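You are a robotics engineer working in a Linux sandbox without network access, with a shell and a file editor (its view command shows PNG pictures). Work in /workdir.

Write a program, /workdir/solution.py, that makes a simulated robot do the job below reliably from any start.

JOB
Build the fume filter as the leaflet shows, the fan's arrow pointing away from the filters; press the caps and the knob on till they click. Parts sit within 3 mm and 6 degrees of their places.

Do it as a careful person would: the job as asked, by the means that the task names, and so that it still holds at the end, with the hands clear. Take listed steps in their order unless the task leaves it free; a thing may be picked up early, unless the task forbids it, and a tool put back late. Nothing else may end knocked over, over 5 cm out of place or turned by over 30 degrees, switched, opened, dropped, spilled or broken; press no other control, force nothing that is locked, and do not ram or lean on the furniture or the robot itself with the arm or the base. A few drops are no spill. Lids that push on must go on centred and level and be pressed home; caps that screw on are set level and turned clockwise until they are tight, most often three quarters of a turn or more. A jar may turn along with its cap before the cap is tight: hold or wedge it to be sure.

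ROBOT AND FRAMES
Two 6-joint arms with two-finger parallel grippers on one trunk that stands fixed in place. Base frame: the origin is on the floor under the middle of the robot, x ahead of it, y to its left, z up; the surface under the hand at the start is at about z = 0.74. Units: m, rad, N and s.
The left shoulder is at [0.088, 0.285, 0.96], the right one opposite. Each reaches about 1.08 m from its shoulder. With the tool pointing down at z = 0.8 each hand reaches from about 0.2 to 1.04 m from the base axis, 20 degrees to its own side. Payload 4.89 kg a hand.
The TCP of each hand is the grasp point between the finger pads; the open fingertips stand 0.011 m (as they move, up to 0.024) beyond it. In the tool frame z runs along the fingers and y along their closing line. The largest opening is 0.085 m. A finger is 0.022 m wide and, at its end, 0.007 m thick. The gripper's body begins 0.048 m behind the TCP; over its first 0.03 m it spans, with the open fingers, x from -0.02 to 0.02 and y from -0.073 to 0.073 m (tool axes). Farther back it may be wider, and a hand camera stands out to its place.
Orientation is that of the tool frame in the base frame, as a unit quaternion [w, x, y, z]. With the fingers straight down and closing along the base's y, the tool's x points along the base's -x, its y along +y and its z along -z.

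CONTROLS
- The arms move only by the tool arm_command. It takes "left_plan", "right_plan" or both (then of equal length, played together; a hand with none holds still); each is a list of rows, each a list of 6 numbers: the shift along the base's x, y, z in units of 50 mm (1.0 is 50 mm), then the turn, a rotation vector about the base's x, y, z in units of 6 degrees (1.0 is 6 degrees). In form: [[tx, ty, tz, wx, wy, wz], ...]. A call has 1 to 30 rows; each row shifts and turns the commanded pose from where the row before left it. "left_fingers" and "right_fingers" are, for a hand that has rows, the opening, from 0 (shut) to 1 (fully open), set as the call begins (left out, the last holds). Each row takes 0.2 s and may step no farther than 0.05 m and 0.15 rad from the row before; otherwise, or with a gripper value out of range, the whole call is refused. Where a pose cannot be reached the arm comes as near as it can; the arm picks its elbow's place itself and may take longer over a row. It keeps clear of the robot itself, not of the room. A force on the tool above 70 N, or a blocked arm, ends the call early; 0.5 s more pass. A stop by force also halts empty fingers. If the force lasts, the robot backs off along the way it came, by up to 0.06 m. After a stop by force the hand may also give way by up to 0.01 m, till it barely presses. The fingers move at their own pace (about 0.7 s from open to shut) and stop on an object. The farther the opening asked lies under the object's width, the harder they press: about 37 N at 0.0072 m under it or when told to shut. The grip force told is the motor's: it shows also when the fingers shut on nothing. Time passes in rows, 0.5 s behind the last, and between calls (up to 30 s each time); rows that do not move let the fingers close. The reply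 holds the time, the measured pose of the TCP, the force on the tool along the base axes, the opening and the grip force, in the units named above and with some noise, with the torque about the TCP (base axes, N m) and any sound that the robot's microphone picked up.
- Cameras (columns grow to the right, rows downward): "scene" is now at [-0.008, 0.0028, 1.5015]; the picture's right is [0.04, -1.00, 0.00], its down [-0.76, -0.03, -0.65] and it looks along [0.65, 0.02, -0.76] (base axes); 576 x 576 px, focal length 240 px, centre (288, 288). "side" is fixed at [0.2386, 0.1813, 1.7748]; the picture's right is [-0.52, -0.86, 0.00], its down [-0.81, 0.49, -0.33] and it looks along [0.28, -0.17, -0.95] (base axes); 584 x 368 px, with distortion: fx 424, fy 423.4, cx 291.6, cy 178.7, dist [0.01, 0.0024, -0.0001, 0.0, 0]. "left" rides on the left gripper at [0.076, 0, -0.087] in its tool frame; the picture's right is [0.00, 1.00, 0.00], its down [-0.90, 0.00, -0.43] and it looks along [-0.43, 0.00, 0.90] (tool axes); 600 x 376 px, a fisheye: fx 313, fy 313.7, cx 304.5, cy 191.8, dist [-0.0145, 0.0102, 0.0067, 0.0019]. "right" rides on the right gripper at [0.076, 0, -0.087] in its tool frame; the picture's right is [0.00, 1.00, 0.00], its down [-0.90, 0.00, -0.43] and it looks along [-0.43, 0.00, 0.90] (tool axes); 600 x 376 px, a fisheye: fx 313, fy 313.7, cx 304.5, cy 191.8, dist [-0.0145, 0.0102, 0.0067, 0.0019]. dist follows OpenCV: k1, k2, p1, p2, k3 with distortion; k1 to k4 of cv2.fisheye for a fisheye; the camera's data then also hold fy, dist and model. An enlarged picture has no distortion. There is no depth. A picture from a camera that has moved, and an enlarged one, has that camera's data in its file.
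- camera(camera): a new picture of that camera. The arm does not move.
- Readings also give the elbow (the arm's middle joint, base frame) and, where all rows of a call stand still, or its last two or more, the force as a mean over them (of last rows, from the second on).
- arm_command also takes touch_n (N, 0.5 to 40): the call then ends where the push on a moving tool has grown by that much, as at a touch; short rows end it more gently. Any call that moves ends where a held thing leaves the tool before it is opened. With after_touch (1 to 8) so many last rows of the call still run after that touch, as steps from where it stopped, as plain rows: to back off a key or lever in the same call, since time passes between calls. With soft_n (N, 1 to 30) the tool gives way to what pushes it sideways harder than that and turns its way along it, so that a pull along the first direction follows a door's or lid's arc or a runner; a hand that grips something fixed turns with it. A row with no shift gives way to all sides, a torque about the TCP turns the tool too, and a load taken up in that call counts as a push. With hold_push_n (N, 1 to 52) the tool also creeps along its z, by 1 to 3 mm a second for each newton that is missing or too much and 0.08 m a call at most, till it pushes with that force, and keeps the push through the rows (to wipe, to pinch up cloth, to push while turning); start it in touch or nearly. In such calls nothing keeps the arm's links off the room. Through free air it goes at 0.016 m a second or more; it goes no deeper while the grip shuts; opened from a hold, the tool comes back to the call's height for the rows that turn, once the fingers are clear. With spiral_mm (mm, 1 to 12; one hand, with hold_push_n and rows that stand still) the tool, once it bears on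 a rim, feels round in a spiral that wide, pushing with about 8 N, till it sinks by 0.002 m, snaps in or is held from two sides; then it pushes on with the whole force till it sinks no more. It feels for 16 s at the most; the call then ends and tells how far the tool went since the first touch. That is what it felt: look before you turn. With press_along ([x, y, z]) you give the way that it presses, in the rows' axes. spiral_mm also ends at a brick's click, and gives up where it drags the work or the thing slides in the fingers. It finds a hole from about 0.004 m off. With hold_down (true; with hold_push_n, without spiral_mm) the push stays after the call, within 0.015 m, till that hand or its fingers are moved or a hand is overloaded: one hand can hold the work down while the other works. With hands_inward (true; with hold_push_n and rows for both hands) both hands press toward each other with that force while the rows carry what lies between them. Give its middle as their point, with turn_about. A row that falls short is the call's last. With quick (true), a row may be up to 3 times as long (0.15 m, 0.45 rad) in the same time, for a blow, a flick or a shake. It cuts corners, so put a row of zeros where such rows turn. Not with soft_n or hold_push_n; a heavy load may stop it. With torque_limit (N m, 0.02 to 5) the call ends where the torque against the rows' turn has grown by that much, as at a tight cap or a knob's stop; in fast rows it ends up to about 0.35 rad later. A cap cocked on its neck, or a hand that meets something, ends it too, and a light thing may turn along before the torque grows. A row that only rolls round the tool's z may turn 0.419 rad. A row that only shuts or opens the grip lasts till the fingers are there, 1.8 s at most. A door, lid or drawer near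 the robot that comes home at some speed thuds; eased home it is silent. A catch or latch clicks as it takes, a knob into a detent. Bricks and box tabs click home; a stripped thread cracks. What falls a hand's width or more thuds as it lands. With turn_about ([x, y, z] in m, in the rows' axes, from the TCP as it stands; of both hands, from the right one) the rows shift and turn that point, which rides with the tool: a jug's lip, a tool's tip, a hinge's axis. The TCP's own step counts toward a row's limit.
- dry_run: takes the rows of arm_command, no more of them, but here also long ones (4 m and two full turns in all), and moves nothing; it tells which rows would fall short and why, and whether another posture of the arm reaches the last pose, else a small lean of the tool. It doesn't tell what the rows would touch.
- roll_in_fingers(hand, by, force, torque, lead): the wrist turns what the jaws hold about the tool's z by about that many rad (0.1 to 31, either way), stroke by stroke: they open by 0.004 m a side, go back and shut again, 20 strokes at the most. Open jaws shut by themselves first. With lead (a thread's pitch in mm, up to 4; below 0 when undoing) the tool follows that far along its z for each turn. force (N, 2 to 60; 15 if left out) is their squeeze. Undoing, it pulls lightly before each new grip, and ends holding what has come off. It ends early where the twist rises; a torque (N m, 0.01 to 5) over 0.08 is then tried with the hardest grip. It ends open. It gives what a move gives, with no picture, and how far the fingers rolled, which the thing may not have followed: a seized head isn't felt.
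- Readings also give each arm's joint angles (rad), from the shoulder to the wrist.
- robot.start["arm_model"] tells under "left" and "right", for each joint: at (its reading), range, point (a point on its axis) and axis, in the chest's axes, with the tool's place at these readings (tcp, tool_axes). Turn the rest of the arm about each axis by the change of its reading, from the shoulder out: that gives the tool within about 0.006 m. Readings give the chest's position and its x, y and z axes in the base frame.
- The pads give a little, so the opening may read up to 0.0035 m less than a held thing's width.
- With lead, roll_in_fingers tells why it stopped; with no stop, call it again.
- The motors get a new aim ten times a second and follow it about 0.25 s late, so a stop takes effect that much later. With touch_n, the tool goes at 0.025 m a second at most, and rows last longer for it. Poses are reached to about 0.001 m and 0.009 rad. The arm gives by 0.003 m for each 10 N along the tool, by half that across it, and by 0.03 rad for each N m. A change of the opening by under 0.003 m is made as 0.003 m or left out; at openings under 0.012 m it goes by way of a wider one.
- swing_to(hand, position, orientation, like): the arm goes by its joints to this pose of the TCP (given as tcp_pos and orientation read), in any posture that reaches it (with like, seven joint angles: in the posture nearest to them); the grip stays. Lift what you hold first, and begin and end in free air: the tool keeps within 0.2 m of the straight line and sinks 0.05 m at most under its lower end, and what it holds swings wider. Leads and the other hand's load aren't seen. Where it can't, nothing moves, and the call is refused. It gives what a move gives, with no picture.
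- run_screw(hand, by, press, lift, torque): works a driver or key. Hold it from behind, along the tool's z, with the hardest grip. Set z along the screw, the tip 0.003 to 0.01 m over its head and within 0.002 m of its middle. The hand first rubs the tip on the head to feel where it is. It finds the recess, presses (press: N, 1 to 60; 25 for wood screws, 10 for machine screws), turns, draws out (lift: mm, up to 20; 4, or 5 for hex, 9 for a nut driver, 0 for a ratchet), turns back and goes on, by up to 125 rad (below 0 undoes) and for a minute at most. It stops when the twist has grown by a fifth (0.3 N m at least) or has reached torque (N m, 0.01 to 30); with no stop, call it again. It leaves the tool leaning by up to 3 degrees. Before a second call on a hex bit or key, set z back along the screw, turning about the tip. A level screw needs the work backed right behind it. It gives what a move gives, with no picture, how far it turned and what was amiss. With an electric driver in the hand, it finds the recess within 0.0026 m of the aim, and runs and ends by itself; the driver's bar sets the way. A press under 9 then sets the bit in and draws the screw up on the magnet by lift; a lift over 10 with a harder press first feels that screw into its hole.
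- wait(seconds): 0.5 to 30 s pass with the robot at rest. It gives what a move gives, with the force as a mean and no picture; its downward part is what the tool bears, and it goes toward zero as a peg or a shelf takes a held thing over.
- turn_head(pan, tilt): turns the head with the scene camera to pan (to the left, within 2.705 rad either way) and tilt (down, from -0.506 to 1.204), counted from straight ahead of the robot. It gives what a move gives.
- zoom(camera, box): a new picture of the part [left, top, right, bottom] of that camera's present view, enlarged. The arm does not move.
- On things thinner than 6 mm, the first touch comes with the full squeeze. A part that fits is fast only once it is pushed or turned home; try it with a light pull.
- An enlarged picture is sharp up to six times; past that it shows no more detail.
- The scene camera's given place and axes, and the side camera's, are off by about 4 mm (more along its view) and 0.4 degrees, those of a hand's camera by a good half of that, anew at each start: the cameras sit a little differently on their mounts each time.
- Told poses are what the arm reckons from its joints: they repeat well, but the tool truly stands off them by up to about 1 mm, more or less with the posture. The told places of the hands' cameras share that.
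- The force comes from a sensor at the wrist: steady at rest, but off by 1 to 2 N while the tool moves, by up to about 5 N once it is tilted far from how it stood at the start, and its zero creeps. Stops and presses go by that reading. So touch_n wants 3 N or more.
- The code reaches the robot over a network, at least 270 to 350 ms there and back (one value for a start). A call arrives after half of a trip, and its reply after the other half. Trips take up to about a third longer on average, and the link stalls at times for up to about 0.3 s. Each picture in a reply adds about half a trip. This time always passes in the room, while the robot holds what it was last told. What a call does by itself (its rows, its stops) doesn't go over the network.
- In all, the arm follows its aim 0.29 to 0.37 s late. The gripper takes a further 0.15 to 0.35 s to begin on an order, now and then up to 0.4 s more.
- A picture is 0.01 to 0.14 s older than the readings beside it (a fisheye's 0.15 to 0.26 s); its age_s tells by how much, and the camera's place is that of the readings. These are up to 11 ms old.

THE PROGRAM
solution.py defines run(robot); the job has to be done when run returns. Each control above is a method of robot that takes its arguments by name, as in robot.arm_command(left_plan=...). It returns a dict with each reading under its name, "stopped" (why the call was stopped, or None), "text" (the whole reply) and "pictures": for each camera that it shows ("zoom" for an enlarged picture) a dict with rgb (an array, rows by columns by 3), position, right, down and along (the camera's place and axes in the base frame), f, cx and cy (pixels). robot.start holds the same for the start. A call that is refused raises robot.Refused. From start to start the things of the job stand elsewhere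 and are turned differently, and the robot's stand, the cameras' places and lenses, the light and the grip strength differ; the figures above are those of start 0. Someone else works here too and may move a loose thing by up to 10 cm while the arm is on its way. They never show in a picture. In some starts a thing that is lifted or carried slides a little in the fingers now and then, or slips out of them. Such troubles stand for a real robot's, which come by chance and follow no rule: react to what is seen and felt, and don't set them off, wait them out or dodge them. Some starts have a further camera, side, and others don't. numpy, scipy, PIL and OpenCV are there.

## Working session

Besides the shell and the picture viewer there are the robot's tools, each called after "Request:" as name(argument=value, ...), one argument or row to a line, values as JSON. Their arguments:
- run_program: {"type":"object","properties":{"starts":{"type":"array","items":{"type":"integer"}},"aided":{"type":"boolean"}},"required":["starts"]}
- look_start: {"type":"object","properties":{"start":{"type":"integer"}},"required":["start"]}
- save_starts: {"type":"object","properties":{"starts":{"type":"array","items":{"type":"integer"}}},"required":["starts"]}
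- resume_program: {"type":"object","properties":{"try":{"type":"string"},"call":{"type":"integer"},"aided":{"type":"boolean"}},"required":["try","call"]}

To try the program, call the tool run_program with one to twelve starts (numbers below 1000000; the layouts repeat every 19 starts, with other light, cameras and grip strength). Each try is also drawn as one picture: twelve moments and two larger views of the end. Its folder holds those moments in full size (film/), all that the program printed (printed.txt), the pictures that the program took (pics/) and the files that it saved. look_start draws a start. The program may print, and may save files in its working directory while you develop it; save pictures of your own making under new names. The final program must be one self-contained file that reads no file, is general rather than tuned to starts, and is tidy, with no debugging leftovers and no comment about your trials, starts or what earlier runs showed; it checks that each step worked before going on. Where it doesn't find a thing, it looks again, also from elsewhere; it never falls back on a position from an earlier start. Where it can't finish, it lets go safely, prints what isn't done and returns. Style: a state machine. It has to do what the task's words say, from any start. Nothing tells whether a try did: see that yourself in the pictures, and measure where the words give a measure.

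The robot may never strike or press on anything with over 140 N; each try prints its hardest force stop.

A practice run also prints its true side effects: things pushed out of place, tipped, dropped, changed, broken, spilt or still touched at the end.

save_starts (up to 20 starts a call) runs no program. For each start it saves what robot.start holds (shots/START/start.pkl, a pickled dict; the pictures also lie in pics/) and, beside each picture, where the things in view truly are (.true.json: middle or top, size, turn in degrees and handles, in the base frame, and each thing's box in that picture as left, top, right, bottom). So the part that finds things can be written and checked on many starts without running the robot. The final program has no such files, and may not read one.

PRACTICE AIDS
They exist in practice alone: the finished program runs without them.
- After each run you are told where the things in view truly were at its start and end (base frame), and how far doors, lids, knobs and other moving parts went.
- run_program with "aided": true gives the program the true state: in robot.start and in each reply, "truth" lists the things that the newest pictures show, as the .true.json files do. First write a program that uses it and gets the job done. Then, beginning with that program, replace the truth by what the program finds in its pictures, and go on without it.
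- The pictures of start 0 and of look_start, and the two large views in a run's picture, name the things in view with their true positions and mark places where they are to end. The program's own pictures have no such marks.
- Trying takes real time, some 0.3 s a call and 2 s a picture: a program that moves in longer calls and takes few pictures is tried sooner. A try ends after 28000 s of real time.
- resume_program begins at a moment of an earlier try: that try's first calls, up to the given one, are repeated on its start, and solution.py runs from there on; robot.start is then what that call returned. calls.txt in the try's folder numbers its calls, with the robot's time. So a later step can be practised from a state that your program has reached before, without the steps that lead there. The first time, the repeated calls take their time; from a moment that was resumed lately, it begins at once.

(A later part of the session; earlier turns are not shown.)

```bash
cd /workdir; cat dev/src/25_search.py; cat dev/src/90_debug.py
```

```text
# ---------------------------------------------------------------- finding things

SEEN, SURE = 0.45, 0.6
# Parts whose edges are faint score lower than the others by about this factor.
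FAINT = {WINDOW: 0.8, CAP: 0.85, KNOB: 0.7}


def upper_face(shape, R):
    """For a shape that rests turned by R: the height of its upper face and the edges around that face."""
    edges = np.array(turned(shape.edges, R))
    swap = edges[:, 11] > 0.9
    edges[swap, 6:12] = edges[swap][:, [9, 10, 11, 6, 7, 8]]
    edges = edges[edges[:, 8] > 0.9]
    edges[:, :3] += edges[:, 12:13] * (edges[:, 6:9] + edges[:, 9:12])
    top = np.median(edges[:, 2])
    edges = edges[np.abs(edges[:, 2] - top) < 9 * MM]
    edges[:, 9:12] = level(edges[:, 9:12])
    return top, edges, edges[:, :3] - (0.9 if shape is POST else 2.2) * MM * edges[:, 9:12]


def tint(shape, T, pictures, others=()):
    """How well the pictures show a shape's colours: on its upper face or, for glass and round parts, within its outline."""
    values = []
    for picture in pictures:
        if shape is WINDOW or not shape.folds:
            points, along, out, rim, _ = outline(shape, T, picture, others)
            if not rim.any():
                continue
            inside, outside = (sum(picture.sample(picture.project(points + side * d * MM * out + s * along)[None])[0]
                                   for d in (1.5, 3) for s in (-1, 0, 1))[rim] / 6 for side in (-1, 1))
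            if shape is WINDOW:
                values += list(1.5 * np.clip((unlike_glass(outside) - unlike_glass(inside)) / 0.04, -1, 1))
            else:
                values += list(picture.likeness(inside, shape.colour) * (1 - 0.5 * picture.likeness(outside, shape.colour)))
        else:
            R = upended(upper_axis(T))
            _, edges, spots = upper_face(shape, R)
            spots = apply(T, spots @ R)
            rgb = picture.sample(picture.project(spots)[None])[0]
            values += list(picture.matches(rgb, edges[:, 14])[picture.shows(spots, others)])
    return max(float(np.mean(values)), 0.0) if len(values) > 5 else 0.0


def marked(shape, T, pictures, others=()):
    """How well the spots that tell a shape's way round have their colours; None where none is in view."""
    points, faces, values = apply(T, shape.marks[:, :3]), shape.marks[:, 3:6] @ T[:3, :3].T, []
    for picture in pictures if len(points) else ():
        seen = picture.shows(points, others) & ((unit(picture.pose[:3, 3] - points) * faces).sum(1) > 0.3)
        values += list(picture.matches(picture.sample(picture.project(points)[None])[0], shape.marks[:, 6])[seen])
    return float(np.mean(values)) if values else None


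def views_of(shape, T, pictures, others):
    """In how many of the pictures a shape would be in free view; a part of it counts in part."""
    points = corners(placed(T, [(B, 0.7 * half) for B, half in shape.boxes]))
    return sum(picture.shows(points, others).mean() for picture in pictures)


def sight(shape, start, pictures, spread, others):
    """Fits a shape near a pose; gives the pose and how convincing it is (SEEN and more for a part that is there)."""
    T, support = fit(shape, start, pictures, spread, others)
    spots = marked(shape, T, pictures, others)
    colours = min(tint(shape, T, pictures, others) / 0.8, 1) * (1 if spots is None else min(0.2 + spots, 1))
    shown = min(views_of(shape, T, pictures, others) / min(0.5 * len(pictures), 1.6), 1)
    faint = 0.8 if shape is POST and abs(T[2, 2]) < 0.7 else FAINT.get(shape, 1)
    return T, support * colours * shown / faint


def likely_places(shape, R, floor, pictures, low, high, others=(), count=6):
    """The poses on a floor, turned by R and any yaw, where the pictures best show a shape's upper face."""
    top, edges, spots = upper_face(shape, R)
    middle = floor + np.abs(R[2]) @ shape.half
    step = (2.5 if np.ptp(spots[:, :2], axis=0).prod() > 0.01 or shape is LEAFLET else 1.25) * MM
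    radius = np.linalg.norm(spots[:, :2], axis=1).max() + 6 * step
    origin, size = np.r_[np.array(low) - radius, middle + top], tuple(((np.subtract(high, low) + 2 * radius) / step).astype(int))
    colours = np.unique(edges[:, 14]).astype(int)
    layers, views = np.zeros((size[1], size[0], 2 + len(colours)), np.float32), np.full(size[::-1], 0.01, np.float32)
    for picture in pictures:
        rgb, free = picture.flattened(origin, step, size, others)
        if not free.any():
            continue
        x, y, width, height = cv2.boundingRect(free.astype(np.uint8))
        part = np.s_[y:y + height, x:x + width]
        log = cv2.GaussianBlur(np.log(rgb[part] + 25) @ (CHANNELS * np.float32([1, 2, 2])), (0, 0), 0.7)
        gx, gy = cv2.Sobel(log, -1, 1, 0, scale=1 / 8), cv2.Sobel(log, -1, 0, 1, scale=1 / 8)
        xx, yy, xy = (cv2.transform(product, np.ones((1, 3))) for product in (gx * gx, gy * gy, gx * gy))
        energy = xx + yy + 0.03 ** 2
        smooth = cv2.GaussianBlur(rgb[part], (0, 0), 0.6)
        found = [(xx - yy) / energy, 2 * xy / energy] + [picture.likeness(smooth, list(COLOURS)[i]) for i in colours]
        layers[part] += np.dstack(found) * free[part][..., None]
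        views[part] += free[part]
    layers /= views[..., None]
    own = layers[..., 2 + list(colours).index(list(COLOURS).index(shape.colour))]
    span = int(np.ptp(spots[:, :2], axis=0).min() / step) + 3
    seeds = cv2.blur(own ** 2, (span, span)) > 0.08
    rim = int(radius / step) + 1
    seeds[:rim], seeds[-rim:], seeds[:, :rim], seeds[:, -rim:] = False, False, False, False
    seeds = np.flatnonzero(seeds)
    if not len(seeds):
        return []
    edges, spots = edges[::len(edges) // 70 + 1], spots[::len(edges) // 70 + 1]
    layer, flat = 2 + np.searchsorted(colours, edges[:, 14]), layers.reshape(-1, layers.shape[2])
    folds = shape.folds if abs(R[2, 2]) > 0.9 else 2 if shape.reversible else 1
    yaws = np.arange(-np.pi / folds, np.pi / folds, 2.2 * step / radius) if folds else [0.0]
    scores = np.zeros((len(yaws), len(seeds)))
    for k, yaw in enumerate(yaws):
        on, inside, outside = (np.round(points @ turn(yaw * Z).T / step).astype(int) @ [1, size[0], 0]
                               for points in (edges[:, :3], spots, edges[:, :3] + 2.5 * step * edges[:, 9:12]))
        hopeful = np.flatnonzero(flat[seeds[:, None] + inside[::6], layer[::6]].mean(1) > 0.3)
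        angle, places = 2 * (np.arctan2(edges[:, 10], edges[:, 9]) + yaw), seeds[hopeful, None]
        sharp = np.maximum(flat[places + on, 0] * np.cos(angle) + flat[places + on, 1] * np.sin(angle), 0)
        scores[k, hopeful] = (np.sqrt(sharp) * flat[places + inside, layer] * (1 - 0.7 * flat[places + outside, layer] ** 2)).mean(1)
    points = origin + np.c_[seeds % size[0], seeds // size[0], 0 * seeds] * step - top * Z
    best, which, poses = scores.max(0), scores.argmax(0), []
    while len(poses) < count and best.max() > 0.1:
        i = best.argmax()
        poses.append((best[i], pose(points[i], turn(yaws[which[i]] * Z) @ R)))
        best[np.linalg.norm(points - points[i], axis=1) < max(radius / 2, 12 * MM)] = 0
    return poses


class Sketch:
    """A picture's edges, as straight segments and as a map for each direction, and how far it sees before known things."""
    BINS = 12

    def __init__(self, picture, others):
        self.picture, self.eye, self.side = picture, picture.pose[:3, 3], len(picture.rgb)
        light = cv2.GaussianBlur((picture.rgb / 255) ** 2.2, (0, 0), 1.1)
        gx, gy = (cv2.Sobel(light @ CHANNELS, -1, dx, 1 - dx, scale=1 / 8) for dx in (1, 0))
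        xx, yy, xy = (cv2.GaussianBlur(product.sum(2), (0, 0), 0.6) for product in (gx * gx, gy * gy, gx * gy))
        contrast, angle = np.sqrt(xx + yy) / (light.mean(2) + 0.01) ** 0.8, np.arctan2(2 * xy, xx - yy) / 2
        pixels, normal = np.mgrid[:self.side, :self.side][::-1].transpose(1, 2, 0), np.dstack([np.cos(angle), np.sin(angle)])
        beside = [cv2.remap(contrast, (pixels + s * normal).astype(np.float32), None, cv2.INTER_LINEAR) for s in (-1, 1)]
        weight = (contrast >= np.maximum(*beside)) * (1 - 1 / (1 + (contrast / 0.025) ** 2))
        self.depth = entry(self.eye, self.rays(pixels[2::4, 2::4].reshape(-1, 2)), picture.blockers + list(others), 1 * MM)
        self.maps, segments = [], []
        for k in range(self.BINS):
            own = (weight * (np.cos(2 * (angle - k * np.pi / self.BINS)) > 0.88)).astype(np.float32)
            spread = np.maximum.reduce([cv2.dilate(own, np.ones((n, n))) * share for n, share in ((3, 1), (5, 0.75), (7, 0.45), (11, 0.2))])
            self.maps.append(spread - 0.5 * cv2.blur(spread, (25, 25)))
            _, labels, stats, _ = cv2.connectedComponentsWithStats((own > 0.2).astype(np.uint8))
            for i in 1 + np.flatnonzero(stats[1:, 4] > 25):
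                x, y, width, height, _ = stats[i]
                points = np.argwhere(labels[y:y + height, x:x + width] == i)[:, ::-1] + [x, y]
                along = np.linalg.svd(points - points.mean(0), full_matrices=False)[2][0]
                reach = (points - points.mean(0)) @ along
                segments.append(points.mean(0) + np.outer([reach.min(), reach.max()], along))
        self.maps, self.segments = np.array(self.maps), self.rays(np.reshape(segments, (-1, 2))).reshape(-1, 2, 3)

    def rays(self, pixels):
        return unit(np.c_[(pixels - self.picture.centre) / self.picture.f, np.ones(len(pixels))] @ self.picture.pose[:3, :3].T)

    def read(self, points, along):
        """How clear an edge there is at each point in the given direction, and which of the points are in view."""
        pixels = self.picture.project(points)
        dx, dy = (self.picture.project(points + along) - pixels).T
        x, y = np.clip(pixels + 0.5, 0, self.side - 1).astype(int).T
        seen = self.picture.holds(pixels) & (np.linalg.norm(points - self.eye, axis=1) < self.depth[y // 4 * (self.side // 4) + x // 4])
        return self.maps[np.round(np.arctan2(dx, -dy) / np.pi * self.BINS).astype(int) % self.BINS, y, x] * seen, seen

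    def rate(self, edges, places, turns):
        """For many poses of a box at once, how well its edges lie on those of the picture."""
        eyes = np.einsum("ni,nij->nj", self.eye - places, turns)
        facing = [eyes @ edges[:, i:i + 3].T > (edges[:, :3] * edges[:, i:i + 3]).sum(1) for i in (6, 9)]
        n, m = np.nonzero(facing[0] | facing[1])
        points, along = (np.einsum("nij,nj->ni", turns[n], edges[m, i:i + 3]) for i in (0, 3))
        clear, seen = self.read(places[n] + points, along)
        return np.bincount(n, clear, len(places)) / (np.bincount(n, 0.3 + 0.7 * seen, len(places)) + 1e-9)


def strange_lines(sketches, low, high):
    """The ends of straight edges in space that all pictures agree on and that belong to no known thing, table or tray."""
    found = []
    for a, b in itertools.permutations(sketches, 2):
        planes = unit(np.cross(b.segments[:, 0], b.segments[:, 1]))
        depths = (planes @ (b.eye - a.eye))[:, None] / (np.einsum("sei,ti->ste", a.segments, planes) + 1e-12)
        ends = (a.eye + a.segments[:, None] * depths[..., None]).reshape(-1, 2, 3)
        heights, length = ends[..., 2] - TABLE_Z, np.linalg.norm(ends[:, 0] - ends[:, 1], axis=1)
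        keep = (ends[..., :2] > low).all((1, 2)) & (ends[..., :2] < high).all((1, 2)) & (length > 0.02) & (length < 0.2)
        keep &= (heights.min(1) > -2 * MM) & (heights.max(1) > 3 * MM) & (heights.max(1) < 0.2) & (np.abs(heights - TRAY).max(1) > 2 * MM)
        found.append(ends[keep])
    ends = np.vstack(found)
    along = np.repeat(ends[:, 1] - ends[:, 0], 12, axis=0)
    points = np.repeat(ends[:, 0], 12, axis=0) + along * np.tile(np.linspace(0.05, 0.95, 12), len(ends))[:, None]
    clear = np.sort([sketch.read(points, 0.05 * along)[0].reshape(-1, 12).mean(1) for sketch in sketches], axis=0)
    score, lines = np.maximum(clear, 0.1).prod(0) * np.linalg.norm(along[::12], axis=1) ** 0.7, []
    while len(lines) < 70 and score.max(initial=0) > 0:
        lines.append(ends[score.argmax()])
        way = unit(lines[-1][1] - lines[-1][0])
        score[np.linalg.norm(np.cross(ends - lines[-1][0], way), axis=2).max(1) < 4 * MM] = 0
    return lines


def tumbled(shape, sketches, lines, count):
    """Rough poses of a box-like shape that lies any way at all: hung by one of its edges on each line and swung around it."""
    centre, half = shape.boxes[0][0][:3, 3], np.abs(corners(shape.boxes[:1 + (shape is not LID)]) - shape.boxes[0][0][:3, 3]).max(0)
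    edges, rng = slab_shape("", 2 * half / MM, shape.colour).edges, np.random.default_rng(0)
    edges = edges[np.linalg.norm(edges[:, 3:6], axis=1) > 2 * MM]
    edges = edges[np.linspace(0, len(edges) - 1, 40).astype(int)]

    def best(places, turns, keep):
        above = places[:, 2] - np.abs(turns[:, 2]) @ half > TABLE_Z - 3 * MM
        score = np.full(len(places), -1.0)
        score[above] = sum(sketch.rate(edges, places[above], turns[above]) for sketch in sketches) / len(sketches)
        order = np.argsort(-score)[:keep]
        return score[order], places[order], turns[order]

    found = []
    for a, b in lines:
        way, length, places, turns = unit(b - a), np.linalg.norm(b - a), [], []
        for axis in [axis for axis in AXES if abs(axis @ half) > max(0.02, length / 2 - 0.005)]:
            swung = turn(np.outer(np.radians(np.arange(0, 360, 4)), way)) @ turn(swing(axis, way))
            room = abs(axis @ half) - length / 2
            for slide in np.linspace(-room, room, min(int(abs(room) / 0.004) + 1, 5)):
                places.append((a + b) / 2 + slide * way - swung @ (half * (axis == 0)))
                turns.append(swung)
        if places:
            found.append(best(np.vstack(places), np.vstack(turns), 3))
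    poses = []
    for score, places, turns in sorted(found, key=lambda draws: -draws[0][0])[:4 * count]:
        for size in (4 * MM, 2.5 * MM, 1.5 * MM, 1 * MM):
            copies, jolt = np.arange(300) % len(places), rng.normal(size=(300, 6)) * size * (np.arange(300) >= len(places))[:, None]
            score, places, turns = best(places[copies] + jolt[:, :3] * 0.6, turn(jolt[:, 3:] * 0.6 / half.max()) @ turns[copies], 10)
        poses.append((score[0], pose(places[0] - turns[0] @ centre, turns[0])))
    poses.sort(key=lambda found: -found[0])
    return [(s, T) for i, (s, T) in enumerate(poses) if all(np.linalg.norm(T[:3, 3] - K[:3, 3]) > 3 * MM for _, K in poses[:i])][:count]


@dataclass(eq=False)
class Part:
    """A loose part, how convincingly it was seen, and the hand that last looked at it closely."""
    shape: Shape
    pose: np.ndarray
    merit: float
    inspector: object = None

    @property
    def boxes(self):
        return placed(self.pose, self.shape.boxes)


def bottom(shape, T):
    up = np.abs(T[2, :3])
    return T[2, 3] - (up if shape.folds else np.array([np.hypot(up[0], up[1]), 0, up[2]])) @ shape.half


def core(shape, T):
    """Points a little inside a shape's surface."""
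    return apply(T, skin([(B, half - 2.4 * MM) for B, half in shape.boxes], 4 * MM))


def unrolled(T):
    """The pose of a lying part, rolled about its z till one of its sides is on top."""
    return T @ pose(R=turn(wrap(4 * heading(T[2, :3])) / 4 * Z)) if abs(T[2, 2]) < 0.7 else T


def rested(shape, T):
    """The pose made exactly level on the table or a tray, where it is nearly so."""
    T = T if shape.folds else unrolled(T)
    lean = swing(T[:3, :3] @ upper_axis(T), Z)
    flat = pose(T[:3, 3], turn(lean) @ T[:3, :3])
    sink = min((floor - bottom(shape, flat) for floor in (TABLE_Z, TABLE_Z + TRAY)), key=abs)
    return shifted(flat, sink * Z) if np.linalg.norm(lean) < np.radians(3) and abs(sink) < 5.5 * MM else T


def find_tray(pictures, area, others):
    """The boxes of the tray that lies near a point, if there is one."""
    starts = [pose(area + [x, y, TRAY / 2]) for x in (-0.11, -0.06, -0.01, 0.04) for y in (-0.04, 0, 0.04)]
    T, support = max((fit(BOARD, T, pictures, (20, 20, 0.1, 0.02, 0.02, 4), others) for T in starts), key=lambda found: found[1])
    return placed(pose(np.r_[T[:2, 3], TABLE_Z + TRAY / 2], T[:3, :3]), BOARD.boxes) * (support > 0.6)


def find_clutter(picture, T, trays, others):
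    """Points on top of the trays' rails and pins around a place: what looks grey near its top, and grey or dark at its foot."""
    step, count = 1.5 * MM, 130
    points = np.c_[(np.mgrid[:count, :count][::-1].reshape(2, -1).T - count / 2) * step + T[:2, 3], np.full(count ** 2, RAIL_TOP)]
    found = on_tray = hidden(points - 0.05 * Z, T[:3, 3] + 100 * Z, trays, -4 * MM).reshape(count, count)
    for below, dark in ((11.5 * MM, 0.72), (3.5 * MM, 0)):
        rgb, free = picture.flattened(points[0] - below * Z, step, (count, count), others)
        warmth, free = sum(chroma(rgb)), free & on_tray
        if not free.any():
            return points[:0]
        found = found & free & ((warmth < np.median(warmth[free]) - 0.13) | (rgb[..., 0] < dark * np.median(rgb[free, 0])))
    return points[found.ravel()]


class Survey:
    """A search of some pictures on floors, each a height and two corners; the first is the largest.

    accept(shape, pose, slack) tells whether a part can be somewhere.
    """

    def __init__(self, pictures, floors, accept):
        self.pictures, self.floors, self.accept = pictures, floors, accept

    def resting(self, shape, up, count, others):
        """Rough poses of a shape that rests with one of its axes up. A round part shows as a spot however it lies."""
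        for floor, low, high in self.floors:
            R = upended(up) if shape.folds else np.eye(3)
            for score, T in likely_places(shape, R, floor, self.pictures, low, high, others, count):
                if not shape.folds:
                    for yaw in np.radians(np.arange(0, 360, 30)) if up[0] else [0]:
                        yield pose(np.r_[T[:2, 3], floor + abs(up @ shape.half)], turn(yaw * Z) @ upended(up))
                elif score > 0.22:
                    yield T

    def fallen(self, shape, others):
        """Rough poses of a box-like shape that lies any way at all."""
        sketches = [Sketch(picture, others) for picture in self.pictures]
        turns = ([k * np.pi / 8 * Z for k in range(4)] if shape is POST else [0 * Z] if shape.reversible else
                 [0 * Z, np.pi * X, np.pi * Y, np.pi * Z])
        for _, T in tumbled(shape, sketches, strange_lines(sketches, *self.floors[0][1:]), 10 if shape is POST else 5):
            centre = pose(shape.boxes[0][0][:3, 3])
            yield from (T @ centre @ pose(R=turn(vector)) @ inverse(centre) for vector in turns)

    def find(self, shape, count, others, thorough, needed):
        """Up to count parts of one shape, or one doubtful one if it is needed. The likelier ways to lie are tried first."""
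        ups = [Z] if shape is LID else [Z, -Z, X] if not shape.folds else [Z, X, Y] if shape.reversible else AXES
        lean = 6 if thorough else 1
        ways = [(self.resting(shape, up, 14 if shape is WINDOW else count + 5, others),
                 (3, 3, 4, 5, 5, 4) if shape.folds else (3, 3, 2.5, lean, lean, 12 if up[0] else 0.1)) for up in ups]
        if shape.folds and thorough:
            ways.append((self.fallen(shape, others), (3, 3, 3, 6, 6, 6) if shape is POST else (2, 2, 2, 3, 3, 3)))
        sightings, kept, sure = [], [], 0.8 if thorough else SURE
        for starts, spread in ways:
            for start in starts:
                if self.accept(shape, start, 3 * MM) and not any(merit > sure and near(start, T, 0.012, np.pi) for T, merit in kept):
                    sightings.append(sight(shape, start, self.pictures, spread, others))
            kept = []
            for T, merit in sorted(sightings, key=lambda sighting: -sighting[1]):
                if (merit > SEEN * (0.7 if needed and not kept else 1) and self.accept(shape, T, 0)
                        and all(distance(core(shape, T), placed(K, shape.boxes)) > 0 for K, _ in kept)):
                    kept.append((T, merit))
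            if sum(merit > sure for _, merit in kept) >= count:
                break
        return [Part(shape, rested(shape, T), merit) for T, merit in kept[:count]]




# ======== development hooks (not part of the final program)
import pickle, time, traceback, os
np.set_printoptions(precision=2, suppress=True, linewidth=200, sign=' ')
STOPLEN = 400
_LOG = open('log.txt', 'w')
_S = dict(t=0, n=0, pics=0, job=None, state='')
def log(*a):
    print(*a, file=_LOG, flush=True)
def _show(T):
    return np.r_[T[:3, 3] * 1000, np.degrees(turn_of(T[:3, :3]))]
def _d(A, B):
    d = difference(A, B); return np.r_[d[:3] * 1000, np.degrees(d[3:])]
class _Robot:
    def __init__(s, r): s.r = r; s.start = r.start; s.Refused = r.Refused
    def __getattr__(s, k):
        def call(**kw):
            _S['n'] += 1
            job = _S['job']
            if DROP and k == 'arm_command' and job and job.arm.load and _S.get('drop') is not None and job.arm.name + '_plan' in kw and _S['state'] in ('grip', 'carry', 'align', 'set_down', 'hand_over'):
                key = job.arm.name + '_plan'; rows = kw[key]
                if len(rows) > _S['drop']:
                    n = _S['drop']; _S['drop'] = None; log('    INJECT', n)
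                    if n: s.r.arm_command(**{key: rows[:n]}); _S['n'] += 1
                    s.r.arm_command(**{key: (rows[n:n + 3] + [STILL])[:3], job.arm.name + '_fingers': min((job.arm.opening + .012) / FULL_OPENING, 1)}); _S['n'] += 1
                    rep = s.r.arm_command(**{key: [STILL] * 4, job.arm.name + '_fingers': 0 if job.arm.opening < .05 else 1})
                    rep['stopped'] = 'it has left the tool'
                    return rep
                _S['drop'] -= len(rows)
            rep = getattr(s.r, k)(**kw)
            _S['t'] = rep.get('t', _S['t'])
            if k == 'zoom': _S['pics'] += 1
            if k == 'arm_command':
                h = 'left' if 'left_plan' in kw else 'right'
                extra = ' '.join(f'{a[-7:]}={np.round(b, 2)}' for a, b in kw.items() if 'plan' not in a)
                notes = [l for l in rep['text'].split('\n') if not l.startswith(('t:', 'left_', 'right_', 'chest', 'head', 'left joints allow', 'right joints allow', 'stopped', 'hardest press', 'stops so far'))]
                hp = [l for l in rep['text'].split('\n') if l.startswith('hardest press')]
                if hp and hp != _S.get('hp'): _S['hp'] = hp; notes += hp
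                log(f"    #{_S['n']} {_S['t']:.0f}s {h[0]} {len(kw[h + '_plan'])}r", extra or '', np.array(rep[h + '_tcp_pos']) * 1000, 'F', np.array(rep[h + '_ft_force']),
                    'o', round(rep[h + '_opening'] * 1000, 1), str(rep['stopped'] or '').replace('the force on the tool changed by as much as was asked', 'TOUCH').replace('the commanded pose now lies on', '')[:STOPLEN], ' '.join(notes)[:300])
            return rep
        return call
_fit = fit
def fit(shape, start, pictures, spread, others=(), axes=np.eye(3)):
    T, q = _fit(shape, start, pictures, spread, others, axes)
    if _S['state'] not in ('get_ready', 'search', 'find_base'):
        d = _d(T, start); log(f"    fit#{_S['n']} {shape.name} s={spread[0]} q={q:.2f}", np.r_[d[:3] @ axes, d[3:] @ axes])
        if DRAW and (spread[:2] not in ((4, 0.35), (1, 1)) or q > 0.8):
            pic = pictures[-1]; im = (255 * (pic.rgb[..., ::-1] / 255) ** .7).astype(np.uint8).copy()
            pts, al = outline(shape, T, pic, others)[:2]
            for p, r in zip(pic.project(pts - al * .6), pic.project(pts + al * .6)):
                cv2.line(im, tuple((p * 16).astype(int).tolist()), tuple((r * 16).astype(int).tolist()), (255, 0, 255), 1, cv2.LINE_AA, 4)
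            cv2.imwrite(f"fit{_S['n']:04d}_{shape.name.split()[-1]}{spread[0]}.jpg", im, [cv2.IMWRITE_JPEG_QUALITY, 85])
    return T, q
_settle = Arm.settle
def settle(self, goal, point, *a, **k):
    n = _S['n']; _settle(self, goal, point, *a, **k)
    log('    settled', _S['n'] - n, (apply(self.pose, point) - apply(goal, point)) * 1000, _d(self.pose, goal)[3:])
Arm.settle = settle
_stock = Job.take_stock
def take_stock(self, pictures, centre, reach):
    before = list(self.loose); old = [p.pose for p in before]; _stock(self, pictures, centre, reach)
    log('   stock', (centre * 1000).round(), 'new:', ' | '.join(f'{p.shape.name} {p.merit:.2f} {_show(p.pose).round().astype(int).tolist()}' for p in self.loose if p not in before),
        'gone:', [p.shape.name for p in before if p not in self.loose], 'moved:', [(p.shape.name, _d(p.pose, T).round().astype(int).tolist()) for p, T in zip(before, old) if p.pose is not T])
Job.take_stock = take_stock
_sight = sight
def sight(shape, start, pictures, spread, others):
    T, m = _sight(shape, start, pictures, spread, others)
    if _S['state'] == 'inspect': log(f'    merit={m:.2f}')
    return T, m
_SHAPES = dict(BASE=BASE, POST=POST, LID=LID, SCREEN=SCREEN, PLEATED=PLEATED, CARBON=CARBON, FAN=FAN, GRILLE=GRILLE, WINDOW=WINDOW, CAP=CAP, KNOB=KNOB)
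def _snapshot(job):
    nm = {v: k for k, v in _SHAPES.items()}
    return dict(base=job.base, leaflet=job.leaflet, trays=job.trays, loose=[(nm[p.shape], p.pose, p.merit, None) for p in job.loose], built=[(nm[s], T) for s, T in job.built],
                steps=[(nm[s], T) for s, T in job.steps], arms=[(a.correction, a.middle, a.lens, a.mount, a.shoulder) for a in job.arms], n=_S['n'], clutter=job.clutter, barred=job.barred)
_enter = Job.enter
def enter(self, state):
    _S['state'] = name = state.__name__; _S['job'] = self
    if DROP and name == 'grip':
        rng = _S.setdefault('rng', np.random.default_rng(int(abs(self.arms[0].correction[0, 3]) * 1e9)))
        done = _S.setdefault('dropped', set()); first = len(self.built) not in done; done.add(len(self.built))
        _S['drop'] = (3 if rng.random() < .5 else int(rng.integers(6, 36))) if first and rng.random() < DROP * (1 if self.shape.folds else .6) else None
    if DROP and name == 'search' and self.visits[state] >= 16: raise GiveUp('not found')
    if name in ('choose', 'search') and self.steps:
        snap = _snapshot(self)
        if _S.get('lens'): snap['arms'] = [(a, b, None, d, e) for a, b, c, d, e in snap['arms']]
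        _S['lens'] = 1
        pickle.dump(snap, open(f"snap{_S['n']:04d}.pkl", 'wb'))
        if len(self.built) >= STOP_AFTER: return None
    extra = ''
    if name == 'approach':
        m = self.move; extra = f"{m.arm.name} cost {m.cost:.1f} final {m.final or m.onward and 'Hand' or not m.grasp.width and ('Drag' if m.grasp.depth else 'Push')} tilt {np.degrees(np.arccos(-(m.start @ m.grasp.tool)[2, 2] * .9999999)):.0f} of {m.part.shape.name} way {(m.goal[:2, 3] - m.start[:2, 3]).round(3).tolist()} at {_show(m.start).round()}"
    if name in ('release', 'insert', 'recover') or name == 'carry' and self.misses: extra = f'height {self.height() * 1000:.1f}'
    if name == 'recover': extra += f' at {_show(self.arm.pose @ self.held).round()}'
    log(f"{name} [{len(self.built)} {self.shape.name if self.steps else ''}] #{_S['n']} {_S['t']:.0f}s cpu {time.process_time():.0f}", extra)
    return _enter(self, state)
Job.enter = enter
_run = run
def run(robot):
    if RESUME:
        import base64, zlib
        snap = pickle.loads(zlib.decompress(base64.b64decode(RESUME)))
        robot.start['pictures'] = {n: dict(a[2], rgb=np.zeros((376, 600, 3))) for n, a in zip(('left', 'right'), snap['arms'])}
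        robot.start['arm_model'] = {n: dict(point=[a[4] - robot.start['chest position']]) for n, a in zip(('left', 'right'), snap['arms'])}
        _S['n'] = snap['n']
        def find_base(job):
            job.base, job.leaflet, job.trays = snap['base'], snap['leaflet'], snap['trays']
            job.loose = [Part(_SHAPES[s], T, m) for s, T, m, c in snap['loose']]; job.ready = True
            job.built, job.steps = ([(_SHAPES[s], T) for s, T in snap[k]] for k in ('built', 'steps'))
            for arm, a in zip(job.arms, snap['arms']):
                arm.correction, arm.middle, arm.mount, arm.keep_out = a[0], a[1], a[3], job.leaflet
            return job.choose
        Job.find_base = find_base
    try:
        _run(_Robot(robot))
    except Exception:
        log(traceback.format_exc()); print(traceback.format_exc()[-600:])
    print(f"end t={_S['t']:.0f} calls={_S['n']} pics={_S['pics']} cpu={time.process_time():.0f}")
```

```bash
cd /workdir; cat dev/src/30_arm.py; cat dev/src/20_vision.py
```

```text
# ---------------------------------------------------------------- arms

FULL_OPENING = 0.0853
WRIST_TO_TCP, WRIST_LINK, WRIST_OFFSET, ARM_LENGTH = 0.242, 0.1, 0.134, 0.817
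HALF_TABLE = 0.64
CARRY_Z, CLEAR_Z = TABLE_Z + 0.135, TABLE_Z + 0.13
STILL = [0.0] * 6


def fingertip(opening):
    """How far the fingertips stand beyond the TCP."""
    return 0.0244 - 0.057 + np.sqrt(0.057 ** 2 - (opening / 2 - 0.0053) ** 2)


def gripper_boxes(opening):
    """In the tool frame: the two pads and fingers, then the knuckles, the body, the wrist and the camera."""
    y, tip = opening / 2 / MM, fingertip(opening) / MM
    return ([box(-11, 11, s * y, s * (y + 7), tip - 38, tip) for s in (-1, 1)]
            + [box(-9, 9, s * (y + 7), s * (y + 13.2), tip - 40, tip - 6) for s in (-1, 1)]
            + [box(-19, 19, s * min(y, max(y - 14, 10)), s * (y + 32), -52, tip - 39) for s in (-1, 1)]
            + [box(-20, 20, -73, 73, -90, -50), box(-36, 36, -36, 36, -290, -76),
               box(30, 100, -15, 15, -120, -76), box(-59, -30, -18, 18, -120, -74)])


def upward(tool):
    """The steepest way up along the pads."""
    return unit(Z - tool[2, 1] * tool[:3, 1])


class Slipped(Exception):
    """The held part has left the fingers."""


class Arm:
    """An arm with its gripper and camera. load holds the boxes of what it carries, in the tool frame."""

    def __init__(self, robot, name):
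        self.robot, self.name = robot, name
        self.side = 1 if name == "left" else -1
        self.shoulder = np.array(robot.start["chest position"]) + robot.start["arm_model"][name]["point"][0]
        self.middle, self.keep_out, self.load, self.clicked = -0.07 * self.side, [], [], False
        self.read(robot.start)
        self.lens = robot.start["pictures"][name]
        self.mount = inverse(self.pose) @ camera_pose(self.lens)
        self.correction = np.eye(4)

    def read(self, reply):
        w, x, y, z = reply[self.name + "_orientation"]
        self.pose = pose(reply[self.name + "_tcp_pos"], Rotation.from_quat([x, y, z, w]).as_matrix())
        self.opening = reply[self.name + "_opening"]
        self.clicked |= any("heard" in line and ("snap" in line or "click" in line) for line in reply["text"].splitlines())
        if self.load and (self.opening < 0.001 or "left the tool" in str(reply["stopped"])):
            self.load = []
            raise Slipped
        return reply

    def posture(self, T):
        """For a tool pose: the reach that is left, the arm's heading, its last joint's angle and points along its wrist."""
        wrist = T[:3, 3] - WRIST_TO_TCP * T[:3, 2]
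        out = wrist - self.shoulder
        pan = heading(out) + self.side * np.arcsin(WRIST_OFFSET / max(np.hypot(out[0], out[1]), 1.5 * WRIST_OFFSET))
        across = np.array([-np.sin(pan), np.cos(pan), 0])
        link = unit(np.cross(T[:3, 2], across))
        span = np.linalg.norm(out - WRIST_LINK * link + self.side * WRIST_OFFSET * across)
        roll = np.arctan2(link @ -T[:3, 1], -link @ T[:3, 0])
        housing = wrist - WRIST_LINK * link + self.side * np.linspace(-0.04, 0.2, 7)[:, None] * across
        return ARM_LENGTH - span, pan, roll, housing

    def reaches(self, T, spare=0.006):
        """Whether the arm can take a pose with its wrist over the table, beyond whose end a wall may stand."""
        left, _, roll, housing = self.posture(T)
        return spare < left < 0.52 and abs(roll) < 2.9 and self.side * (housing[-1, 1] - self.middle) < HALF_TABLE

    @property
    def rest(self):
        return pose([0.35, self.middle + 0.42 * self.side, 1.17], DOWN)

    def way(self, start, goal):
        """Poses from start to goal, a row apart, turning the way round that the last joint allows."""
        tilts = [swing(-Z, T[:3, 2]) for T in (start, goal)]
        yaws = [heading(-turn(-t) @ T[:3, 0]) for t, T in zip(tilts, (start, goal))]
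        allowed = sum(self.posture(goal)[1:3]) - sum(self.posture(start)[1:3])
        spin = allowed + wrap(yaws[1] - yaws[0] - allowed)
        angle = np.hypot(spin, np.linalg.norm(tilts[1] - tilts[0])) * 1.1
        count = int(max(np.linalg.norm(goal[:3, 3] - start[:3, 3]) / 0.045, angle / 0.14)) + 1
        return [pose(start[:3, 3] + s * (goal[:3, 3] - start[:3, 3]),
                     turn(tilts[0] + s * (tilts[1] - tilts[0])) @ turn((yaws[0] + s * spin) * Z) @ DOWN)
                for s in np.arange(1, count + 1) / count]

    def aloft(self, T):
        """The nearest pose within reach in which gripper and load clear all that stands on the table."""
        points = corners(gripper_boxes(0.02) + self.load)
        T = shifted(T, max(CARRY_Z - apply(T, points)[:, 2].min(), 0) * Z)
        for _ in range(80):
            left, _, _, housing = self.posture(T)
            if self.side * (housing[-1, 1] - self.middle) > HALF_TABLE:
                T = shifted(T, -3 * MM * self.side * Y)
            elif left < 0.004 or distance(apply(T, points), self.keep_out) < 0.012:
                T = shifted(T, 3 * MM * level(self.shoulder - T[:3, 3]))
            else:
                break
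        return T

    def hover(self, tool):
        """The pose above a grasp from which the fingers come down by feel."""
        heights = np.linspace(max(0.035, CLEAR_Z - tool[2, 3]), 0.035, 8)
        poses = [shifted(tool, height * upward(tool)) for height in heights]
        return next((T for T in poses if self.reaches(T)), poses[-1])

    def play(self, steps, opening=None, **options):
        """Runs rows given as shift (m) and turn (rad); tells whether a stop ended them."""
        steps = np.array(steps, float)
        shifts = np.diff(np.round(np.cumsum(steps[:, :3], 0), 4), axis=0, prepend=0)
        rows = np.c_[shifts / 0.05, np.degrees(steps[:, 3:]) / 6].tolist()
        if opening is not None:
            options[self.name + "_fingers"] = float(np.clip(opening / FULL_OPENING, 0, 1))
        for first in range(0, len(rows), 30):
            if self.read(self.robot.arm_command(**{self.name + "_plan": rows[first:first + 30]}, **options))["stopped"]:
                return True
        return False

    def move(self, *goals, opening=None, **options):
        path = [self.pose]
        for goal in goals:
            path += self.way(path[-1], goal)
        return self.play([difference(b, a) for a, b in zip(path, path[1:])] + [STILL] * 2, opening, **options)

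    def travel(self, goal, opening=None):
        """Goes up, across and down to the goal; tells whether it got there."""
        for _ in range(2):
            up, over = self.aloft(self.pose), self.aloft(goal)
            stopped = self.move(up, up, *[self.aloft(T) for T in self.way(up, over)], over, goal, opening=opening)
            if stopped or near(self.pose, goal, 4 * MM, 0.04):
                return not stopped
        return False

    def park(self):
        if not near(self.pose, self.aloft(self.rest), 0.03, 0.1):
            self.travel(self.aloft(self.rest))

    def shift(self, d, step=0.04, **options):
        count = int(np.linalg.norm(d) / step) + 1
        return self.play([np.r_[np.asarray(d) / count, 0, 0, 0]] * count + [STILL], **options)

    def fingers(self, opening):
        """Sets the opening and waits till the fingers stand."""
        self.play([STILL] * 5, opening)
        for _ in range(4):
            before = self.opening
            self.play([STILL])
            if abs(self.opening - before) < 0.3 * MM:
                break

    def settle(self, goal, point, rise, within=0.2 * MM, angle=0.003):
        """Brings a point of the tool frame exactly over its place at the goal pose.

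        The arm leaves out very small steps, so each correction is made as the end of a larger one, rise higher up.
        """
        for attempt in range(10):
            if not near(self.pose, goal, 0.012, 0.05):
                return
            spin = difference(goal, self.pose)[3:]
            turning = np.abs(spin) > np.array([0.008, 0.008, angle]) * (1 + attempt / 8)
            spin = spin * turning
            miss = apply(goal, point) - self.pose[:3, 3] - turn(spin) @ self.pose[:3, :3] @ point
            moving = np.r_[np.abs(miss[:2]) > within * (1 + attempt / 8), False]
            if not (moving.any() or turning.any()):
                return
            away = np.r_[moving * 10 * MM * np.array([-1, self.side, 0]), turning * np.array([0.04, 0.04, 0.09])]
            back = np.r_[miss * moving - away[:3], turn_of(turn(spin) @ turn(-away[3:]))]
            count = int(rise / 0.04) + 1
            up, down = np.r_[rise * Z, 0, 0, 0] / count, np.r_[(miss[2] - rise) * Z, 0, 0, 0] / count
            self.play([up] * count + [away, STILL, back, STILL] + [down] * count + [STILL])

    def facing(self, target, eye):
        """A tool pose near eye in which the camera looks at the target, with the tool as upright as can be."""
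        for _ in range(40):
            options = []
            for yaw in np.radians(np.arange(-120, 121, 15)):
                R = turn(yaw * Z) @ DOWN
                lean = swing(R @ self.mount[:3, :3] @ unit(Z - 0.1 * Y), unit(target - eye))
                T = pose(eye - turn(lean) @ R @ self.mount[:3, 3], turn(lean) @ R)
                if self.reaches(T, 0.02):
                    options.append((np.linalg.norm(lean) + 0.12 * abs(yaw), T))
            if options:
                return min(options, key=lambda option: option[0])[1]
            eye = eye + 0.015 * level(np.array([0.5, self.middle + 0.2 * self.side, 0]) - eye)
        return self.pose

    def eye(self, T=None):
        return (self.pose if T is None else T) @ self.mount @ self.correction

    def pixels(self, points):
        """Where points lie in the hand camera's whole (fisheye) picture."""
        local = apply(inverse(self.eye()), points)
        radius = np.maximum(np.hypot(local[:, 0], local[:, 1]), 1e-9)
        theta = np.arctan2(radius, local[:, 2])
        return local[:, :2] * (self.lens["f"] * theta / radius)[:, None] + [self.lens["cx"], self.lens["cy"]]

    def look(self, points, margin=0.0):
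        """An enlarged picture of the part of the view that holds these points, with a margin around them."""
        height, width = self.lens["rgb"].shape[:2]
        around = (np.reshape(points, (-1, 1, 3)) + margin * np.array(AXES)).reshape(-1, 3)
        reply = self.robot.zoom(camera=self.name, box=square_around(self.pixels(around), width, height))
        return Picture(reply["pictures"]["zoom"], self, placed(self.pose, gripper_boxes(self.opening)))


# ---------------------------------------------------------------- pictures

def camera_pose(data):
    u, _, v = np.linalg.svd(np.array([data["right"], data["down"], data["along"]]).T)
    return pose(data["position"], u @ v)


def square_around(pixels, width, height):
    """A square zoom box around the pixels, inside the picture."""
    pixels = np.clip(pixels, 0, [width, height])
    low, high = pixels.min(0), pixels.max(0)
    side = int(np.clip((high - low).max() + 10, 60, height))
    left, top = np.clip((low + high - side) / 2, 0, [width - side, height - side]).astype(int).tolist()
    return [left, top, left + side, top + side]


def chroma(rgb):
    log = np.log(rgb + 10)
    return log[..., 0] - log[..., 1], log[..., 1] - log[..., 2]


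def greenness(rgb):
    u, v = chroma(rgb)
    return 0.7 * v - u


def unlike_glass(rgb):
    """How far colours are from the pale blue-green with which a window veils what is behind it."""
    u, v = chroma(rgb)
    return np.sqrt((u + 0.12) ** 2 + (v + 0.03) ** 2 + (0.15 * np.log((rgb.max(-1) + 10) / 180)) ** 2)


class Picture:
    """An enlarged (pinhole) picture, its camera, and the boxes of the gripper that stands in it."""

    def __init__(self, data, camera, blockers):
        self.rgb = data["rgb"].astype(np.float32)
        self.told, self.camera, self.blockers = camera_pose(data), camera, blockers
        self.f, self.centre = data["f"], np.array([data["cx"], data["cy"]]) - 0.5
        small = cv2.resize(self.rgb, (60, 60), interpolation=cv2.INTER_AREA)
        wood = small[self.likeness(small, "wood") > 0.3]
        self.green = np.percentile(greenness(wood), 40) if len(wood) > 100 else 0.02

    @property
    def pose(self):
        return self.told @ self.camera.correction

    def project(self, points):
        local = apply(inverse(self.pose), points)
        return self.f * local[..., :2] / np.maximum(local[..., 2:], 1e-3) + self.centre

    def holds(self, pixels, border=3):
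        return ((pixels > border) & (pixels < np.array(self.rgb.shape[1::-1]) - 1 - border)).all(-1)

    def shows(self, points, others=()):
        seen = self.holds(self.project(points), 8)
        seen[seen] = ~hidden(points[seen], self.pose[:3, 3], self.blockers + list(others), 1 * MM)
        return seen

    def sample(self, pixels):
        return cv2.remap(self.rgb, pixels.astype(np.float32), None, cv2.INTER_LINEAR, borderMode=cv2.BORDER_REPLICATE)

    def likeness(self, rgb, colour):
        """From 0 to 1, how well pixels have a colour. Glass is known by being greener than the wood."""
        u0, v0, tolerance, darkest, brightest = COLOURS[colour]
        (u, v), level = chroma(rgb), np.maximum(np.maximum(rgb[..., 0], rgb[..., 1]), rgb[..., 2])
        off = ((u - u0) ** 2 + (v - v0) ** 2) / tolerance ** 2
        like = np.clip(np.minimum(level - darkest, brightest - level) / 30 + 0.5, 0, 1) / (1 + off * off)
        return like * np.clip((greenness(rgb) - self.green - 0.015) / 0.045, 0, 1) if colour == "glass" else like

    def matches(self, rgb, colours):
        """The likeness of each row of pixels to its own colour, given by number."""
        like = np.zeros(rgb.shape[:-1])
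        for i in np.unique(colours):
            like[colours == i] = self.likeness(rgb[colours == i], list(COLOURS)[int(i)])
        return like

    def flattened(self, origin, step, size, others):
        """The picture laid on a level grid that begins at origin, and where on the grid it has a free view."""
        C, side = self.pose, len(self.rgb)
        K = np.array([[self.f, 0, self.centre[0]], [0, self.f, self.centre[1]], [0, 0, 1]])
        H = K @ C[:3, :3].T @ np.c_[step * X, step * Y, origin - C[:3, 3]]
        grid = np.mgrid[3:side:6, 3:side:6][::-1].reshape(2, -1).T
        rays = unit(np.c_[grid, np.ones(len(grid))] @ np.linalg.inv(K).T @ C[:3, :3].T)
        points = C[:3, 3] + rays * (origin[2] - C[2, 3]) / np.minimum(rays[:, 2:], -0.1)
        free = ~hidden(points, C[:3, 3], self.blockers + list(others), 0) & (rays[:, 2] < -0.35)
        free = cv2.resize(free.reshape(side // 6, -1).astype(np.float32), (side, side))
        rgb, free = (cv2.warpPerspective(layer, H, size, flags=cv2.INTER_LINEAR | cv2.WARP_INVERSE_MAP)
                     for layer in (self.rgb, free))
        return rgb, cv2.erode(free, np.ones((3, 3))) > 0.9


def outline(shape, T, picture, others=()):
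    """The edges of a shape that the picture should show: points, half lengths, outward directions, which are rims."""
    R, eye, edges = T[:3, :3], picture.pose[:3, 3], shape.edges
    points, along, face, other = apply(T, edges[:, :3]), edges[:, 3:6] @ R.T, edges[:, 6:9] @ R.T, edges[:, 9:12] @ R.T
    ray = unit(points - eye)
    a, b = -(face * ray).sum(1), -(other * ray).sum(1)
    out = unit(np.cross(along, ray))
    out *= np.where((out * (other - 0.01 * face)).sum(1) < 0, -1, 1)[:, None]
    points, marked = points + edges[:, 12:13] * out, edges[:, 13] != 0
    keep = np.where(marked, a > 0.1, (a * b < 0) | (edges[:, 12] == 0) & (np.minimum(a, b) > 0.12))
    keep &= np.abs((unit(along) * ray).sum(1)) < 0.985
    keep[keep] = picture.shows(points[keep], others)
    keep[keep] = ~hidden(points[keep], eye, placed(T, shape.boxes), -0.3 * MM)
    return points[keep], along[keep], out[keep], ((a * b < 0) & ~marked)[keep], keep


CHANNELS = np.array([[0.33, 0.34, 0.33], [0.8, -0.8, 0], [0.5, 0.5, -1.0]], np.float32).T


def probe(shape, T, picture, others, doubt):
    """Cuts across a shape's expected edges as far as its pose is in doubt.

    For each cut: how a step of the pose and of the camera moves it, the offsets (px) and weights
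    of the clearest edges found on it, and the picture's scale there.
    """
    points, along, out, rim, keep = outline(shape, T, picture, others)
    if not len(points):
        return np.zeros((0, 12)), np.zeros((0, 6)), np.zeros((0, 6)), np.zeros(0)
    pixels, C = picture.project(points), picture.pose
    tangent = picture.project(points + along) - pixels
    normal = unit(tangent)[:, ::-1] * [1, -1]
    normal *= np.sign(((picture.project(points + MM * out) - pixels) * normal).sum(1))[:, None]
    local = apply(inverse(C), points)
    scale = picture.f / local[:, 2]
    pull = np.c_[normal, -(normal * local[:, :2]).sum(1) / local[:, 2]] * scale[:, None]
    J = np.c_[pull @ C[:3, :3].T, np.cross(points - T[:3, 3], pull @ C[:3, :3].T), -pull, -np.cross(local, pull)]
    half = int(min(2.5 * np.linalg.norm(J[:, :6] @ doubt, axis=1).max(), 90)) + 7
    cut = pixels[:, None] + np.arange(-half, half + 1)[:, None] * normal[:, None]
    rgb = sum(picture.sample(cut + s * tangent[:, None]) for s in np.linspace(-1, 1, 5)) / 5
    light = (rgb / 255) ** 2.2
    slope = gaussian_filter1d(light @ CHANNELS, 1.2, axis=1, order=1)
    strength = np.linalg.norm(slope, axis=2)
    a, b, c = strength[:, :-2], strength[:, 1:-1], strength[:, 2:]
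    contrast = strength / (gaussian_filter1d(light.mean(2), 2.0, axis=1) + 0.01) ** 0.8
    contrast *= (slope[..., 0] * shape.edges[keep, 13:14] >= 0) * picture.holds(cut)
    contrast = contrast[:, 1:-1] * (b > a) * (b >= c)
    like = np.pad(picture.matches(gaussian_filter1d(rgb, 1.0, axis=1), shape.edges[keep, 14]), ((0, 0), (3, 3)), "edge")
    leaving = 0.2 + np.maximum(like[:, :-8] - like[:, 8:], 0) * rim[:, None]
    offsets = np.arange(1 - half, half) + np.clip(0.5 * (a - c) / np.minimum(a - 2 * b + c, -1e-9), -0.5, 0.5)
    merit = contrast ** 0.3 * leaving ** 0.6
    best = np.argsort(-merit / (1 + 0.3 * np.abs(offsets) / half), axis=1)[:, :6]
    weights = (1 - 1 / (1 + (contrast / 0.025) ** 2)) * merit / (merit.max(1, keepdims=True) + 1e-9)
    return J, np.take_along_axis(offsets, best, 1), np.take_along_axis(weights, best, 1), scale


def joined(cuts):
    return [np.concatenate(column) for column in zip(*cuts)]


def search(cuts, doubt):
    """The step within the doubt that puts the most cuts on edges, found by narrowing random draws."""
    J, offsets, weights, _ = (column[::len(cuts[0]) // 500 + 1] for column in cuts)
    J, rng, grid = J[:, :6] @ doubt, np.random.default_rng(0), np.arange(-100, 100.1, 0.5)
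    draws = rng.normal(size=(2500, 6)) * 1.2
    for shrink in (0.35, 0.2, 0.12, 0.07, 0.04):
        width = np.hypot(0.8, shrink * np.linalg.norm(J, axis=1))[:, None, None]
        table = (weights[..., None] / (1 + ((grid - offsets[..., None]) / width) ** 2) ** 2).max(1)
        places = np.clip(2 * draws @ J.T + 200.5, 0, 400).astype(int)
        score = table[np.arange(len(J)), places].mean(1) - 0.003 * (draws ** 2).sum(1)
        best = draws[np.argsort(-score)[:40]]
        draws = np.vstack([best, np.repeat(best, 25, axis=0) + rng.normal(size=(1000, 6)) * shrink])
    return doubt @ best[0]


def solve(cuts, expected, width, stiffness, gone):
    """Robust least squares for the step that puts the cuts on their edges; gives it and how well each cut agrees."""
    J, offsets, weights, scale = cuts
    J, rows = J[:, :len(gone)], np.arange(len(J))
    for _ in range(4):
        agree = weights / (1 + ((offsets - expected[:, None]) / np.hypot(1.2, width * scale)[:, None]) ** 2) ** 2
        best = agree.argmax(1)
        w = agree[rows, best] / np.hypot(0.8, 0.3 * MM * scale) ** 2
        step = np.linalg.solve(J.T @ (J * w[:, None]) + stiffness, J.T @ (w * offsets[rows, best]) - stiffness @ gone)
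        expected = J @ step
    return step, agree[rows, best]


def fit(shape, start, pictures, spread, others=(), axes=np.eye(3)):
    """Moves a shape till its edges lie on those of the pictures; gives its pose and the share of edges borne out.

    spread tells how far the start may be off: three shifts in mm and three turns in degrees, along the axes.
    """
    doubt = np.kron(np.eye(2), axes) * np.r_[np.array(spread[:3]) * MM, np.radians(spread[3:])]
    stiffness, T = np.linalg.inv(doubt @ doubt.T), start
    for share, width in ((1, None), (0.3, None), (0.1, 0.8), (0.05, 0.5), (0.02, 0.4)):
        cuts = joined([probe(shape, T, picture, others, doubt * share) for picture in pictures])
        if len(cuts[0]) < 6:
            return start, 0.0
        if width is None:
            T = nudged(T, search(cuts, doubt * share))
        else:
            step, agree = solve(cuts, np.zeros(len(cuts[0])), width * MM, stiffness, difference(T, start))
            T = nudged(T, step)
    return T, float(agree.mean())


def calibrate(camera, pictures, T, doubt):
    """Fits the camera's mounting together with the base's pose, which is known within doubt (mm, degrees)."""
    seen = [fit(BASE, T, [picture], (5, 5, 3, 0.3, 0.3, 1.5)) for picture in pictures]
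    sigma = np.r_[np.array(doubt[:3]) * MM, np.radians(doubt[3:]), [3 * MM] * 3, [0.006] * 3]
    kept = [(picture, own) for picture, (own, support) in zip(pictures, seen) if support > 0.3]
    for width in (1.0, 0.6, 0.4, 0.4) if kept else ():
        cuts = [probe(BASE, own, picture, (), np.zeros((6, 6))) for picture, own in kept]
        ahead = np.concatenate([cut[0][:, :6] @ difference(own, T) for cut, (_, own) in zip(cuts, kept)])
        cuts = joined(cuts)
        cuts[1] += ahead[:, None]
        gone = np.r_[np.zeros(6), difference(camera.correction, np.eye(4))]
        step, _ = solve(cuts, ahead, width * MM, np.diag(sigma ** -2.0), gone)
        T, camera.correction = nudged(T, step[:6]), camera.correction @ nudged(np.eye(4), step[6:])
        kept = [(picture, T) for picture, _ in kept]
    return T, len(kept)
```

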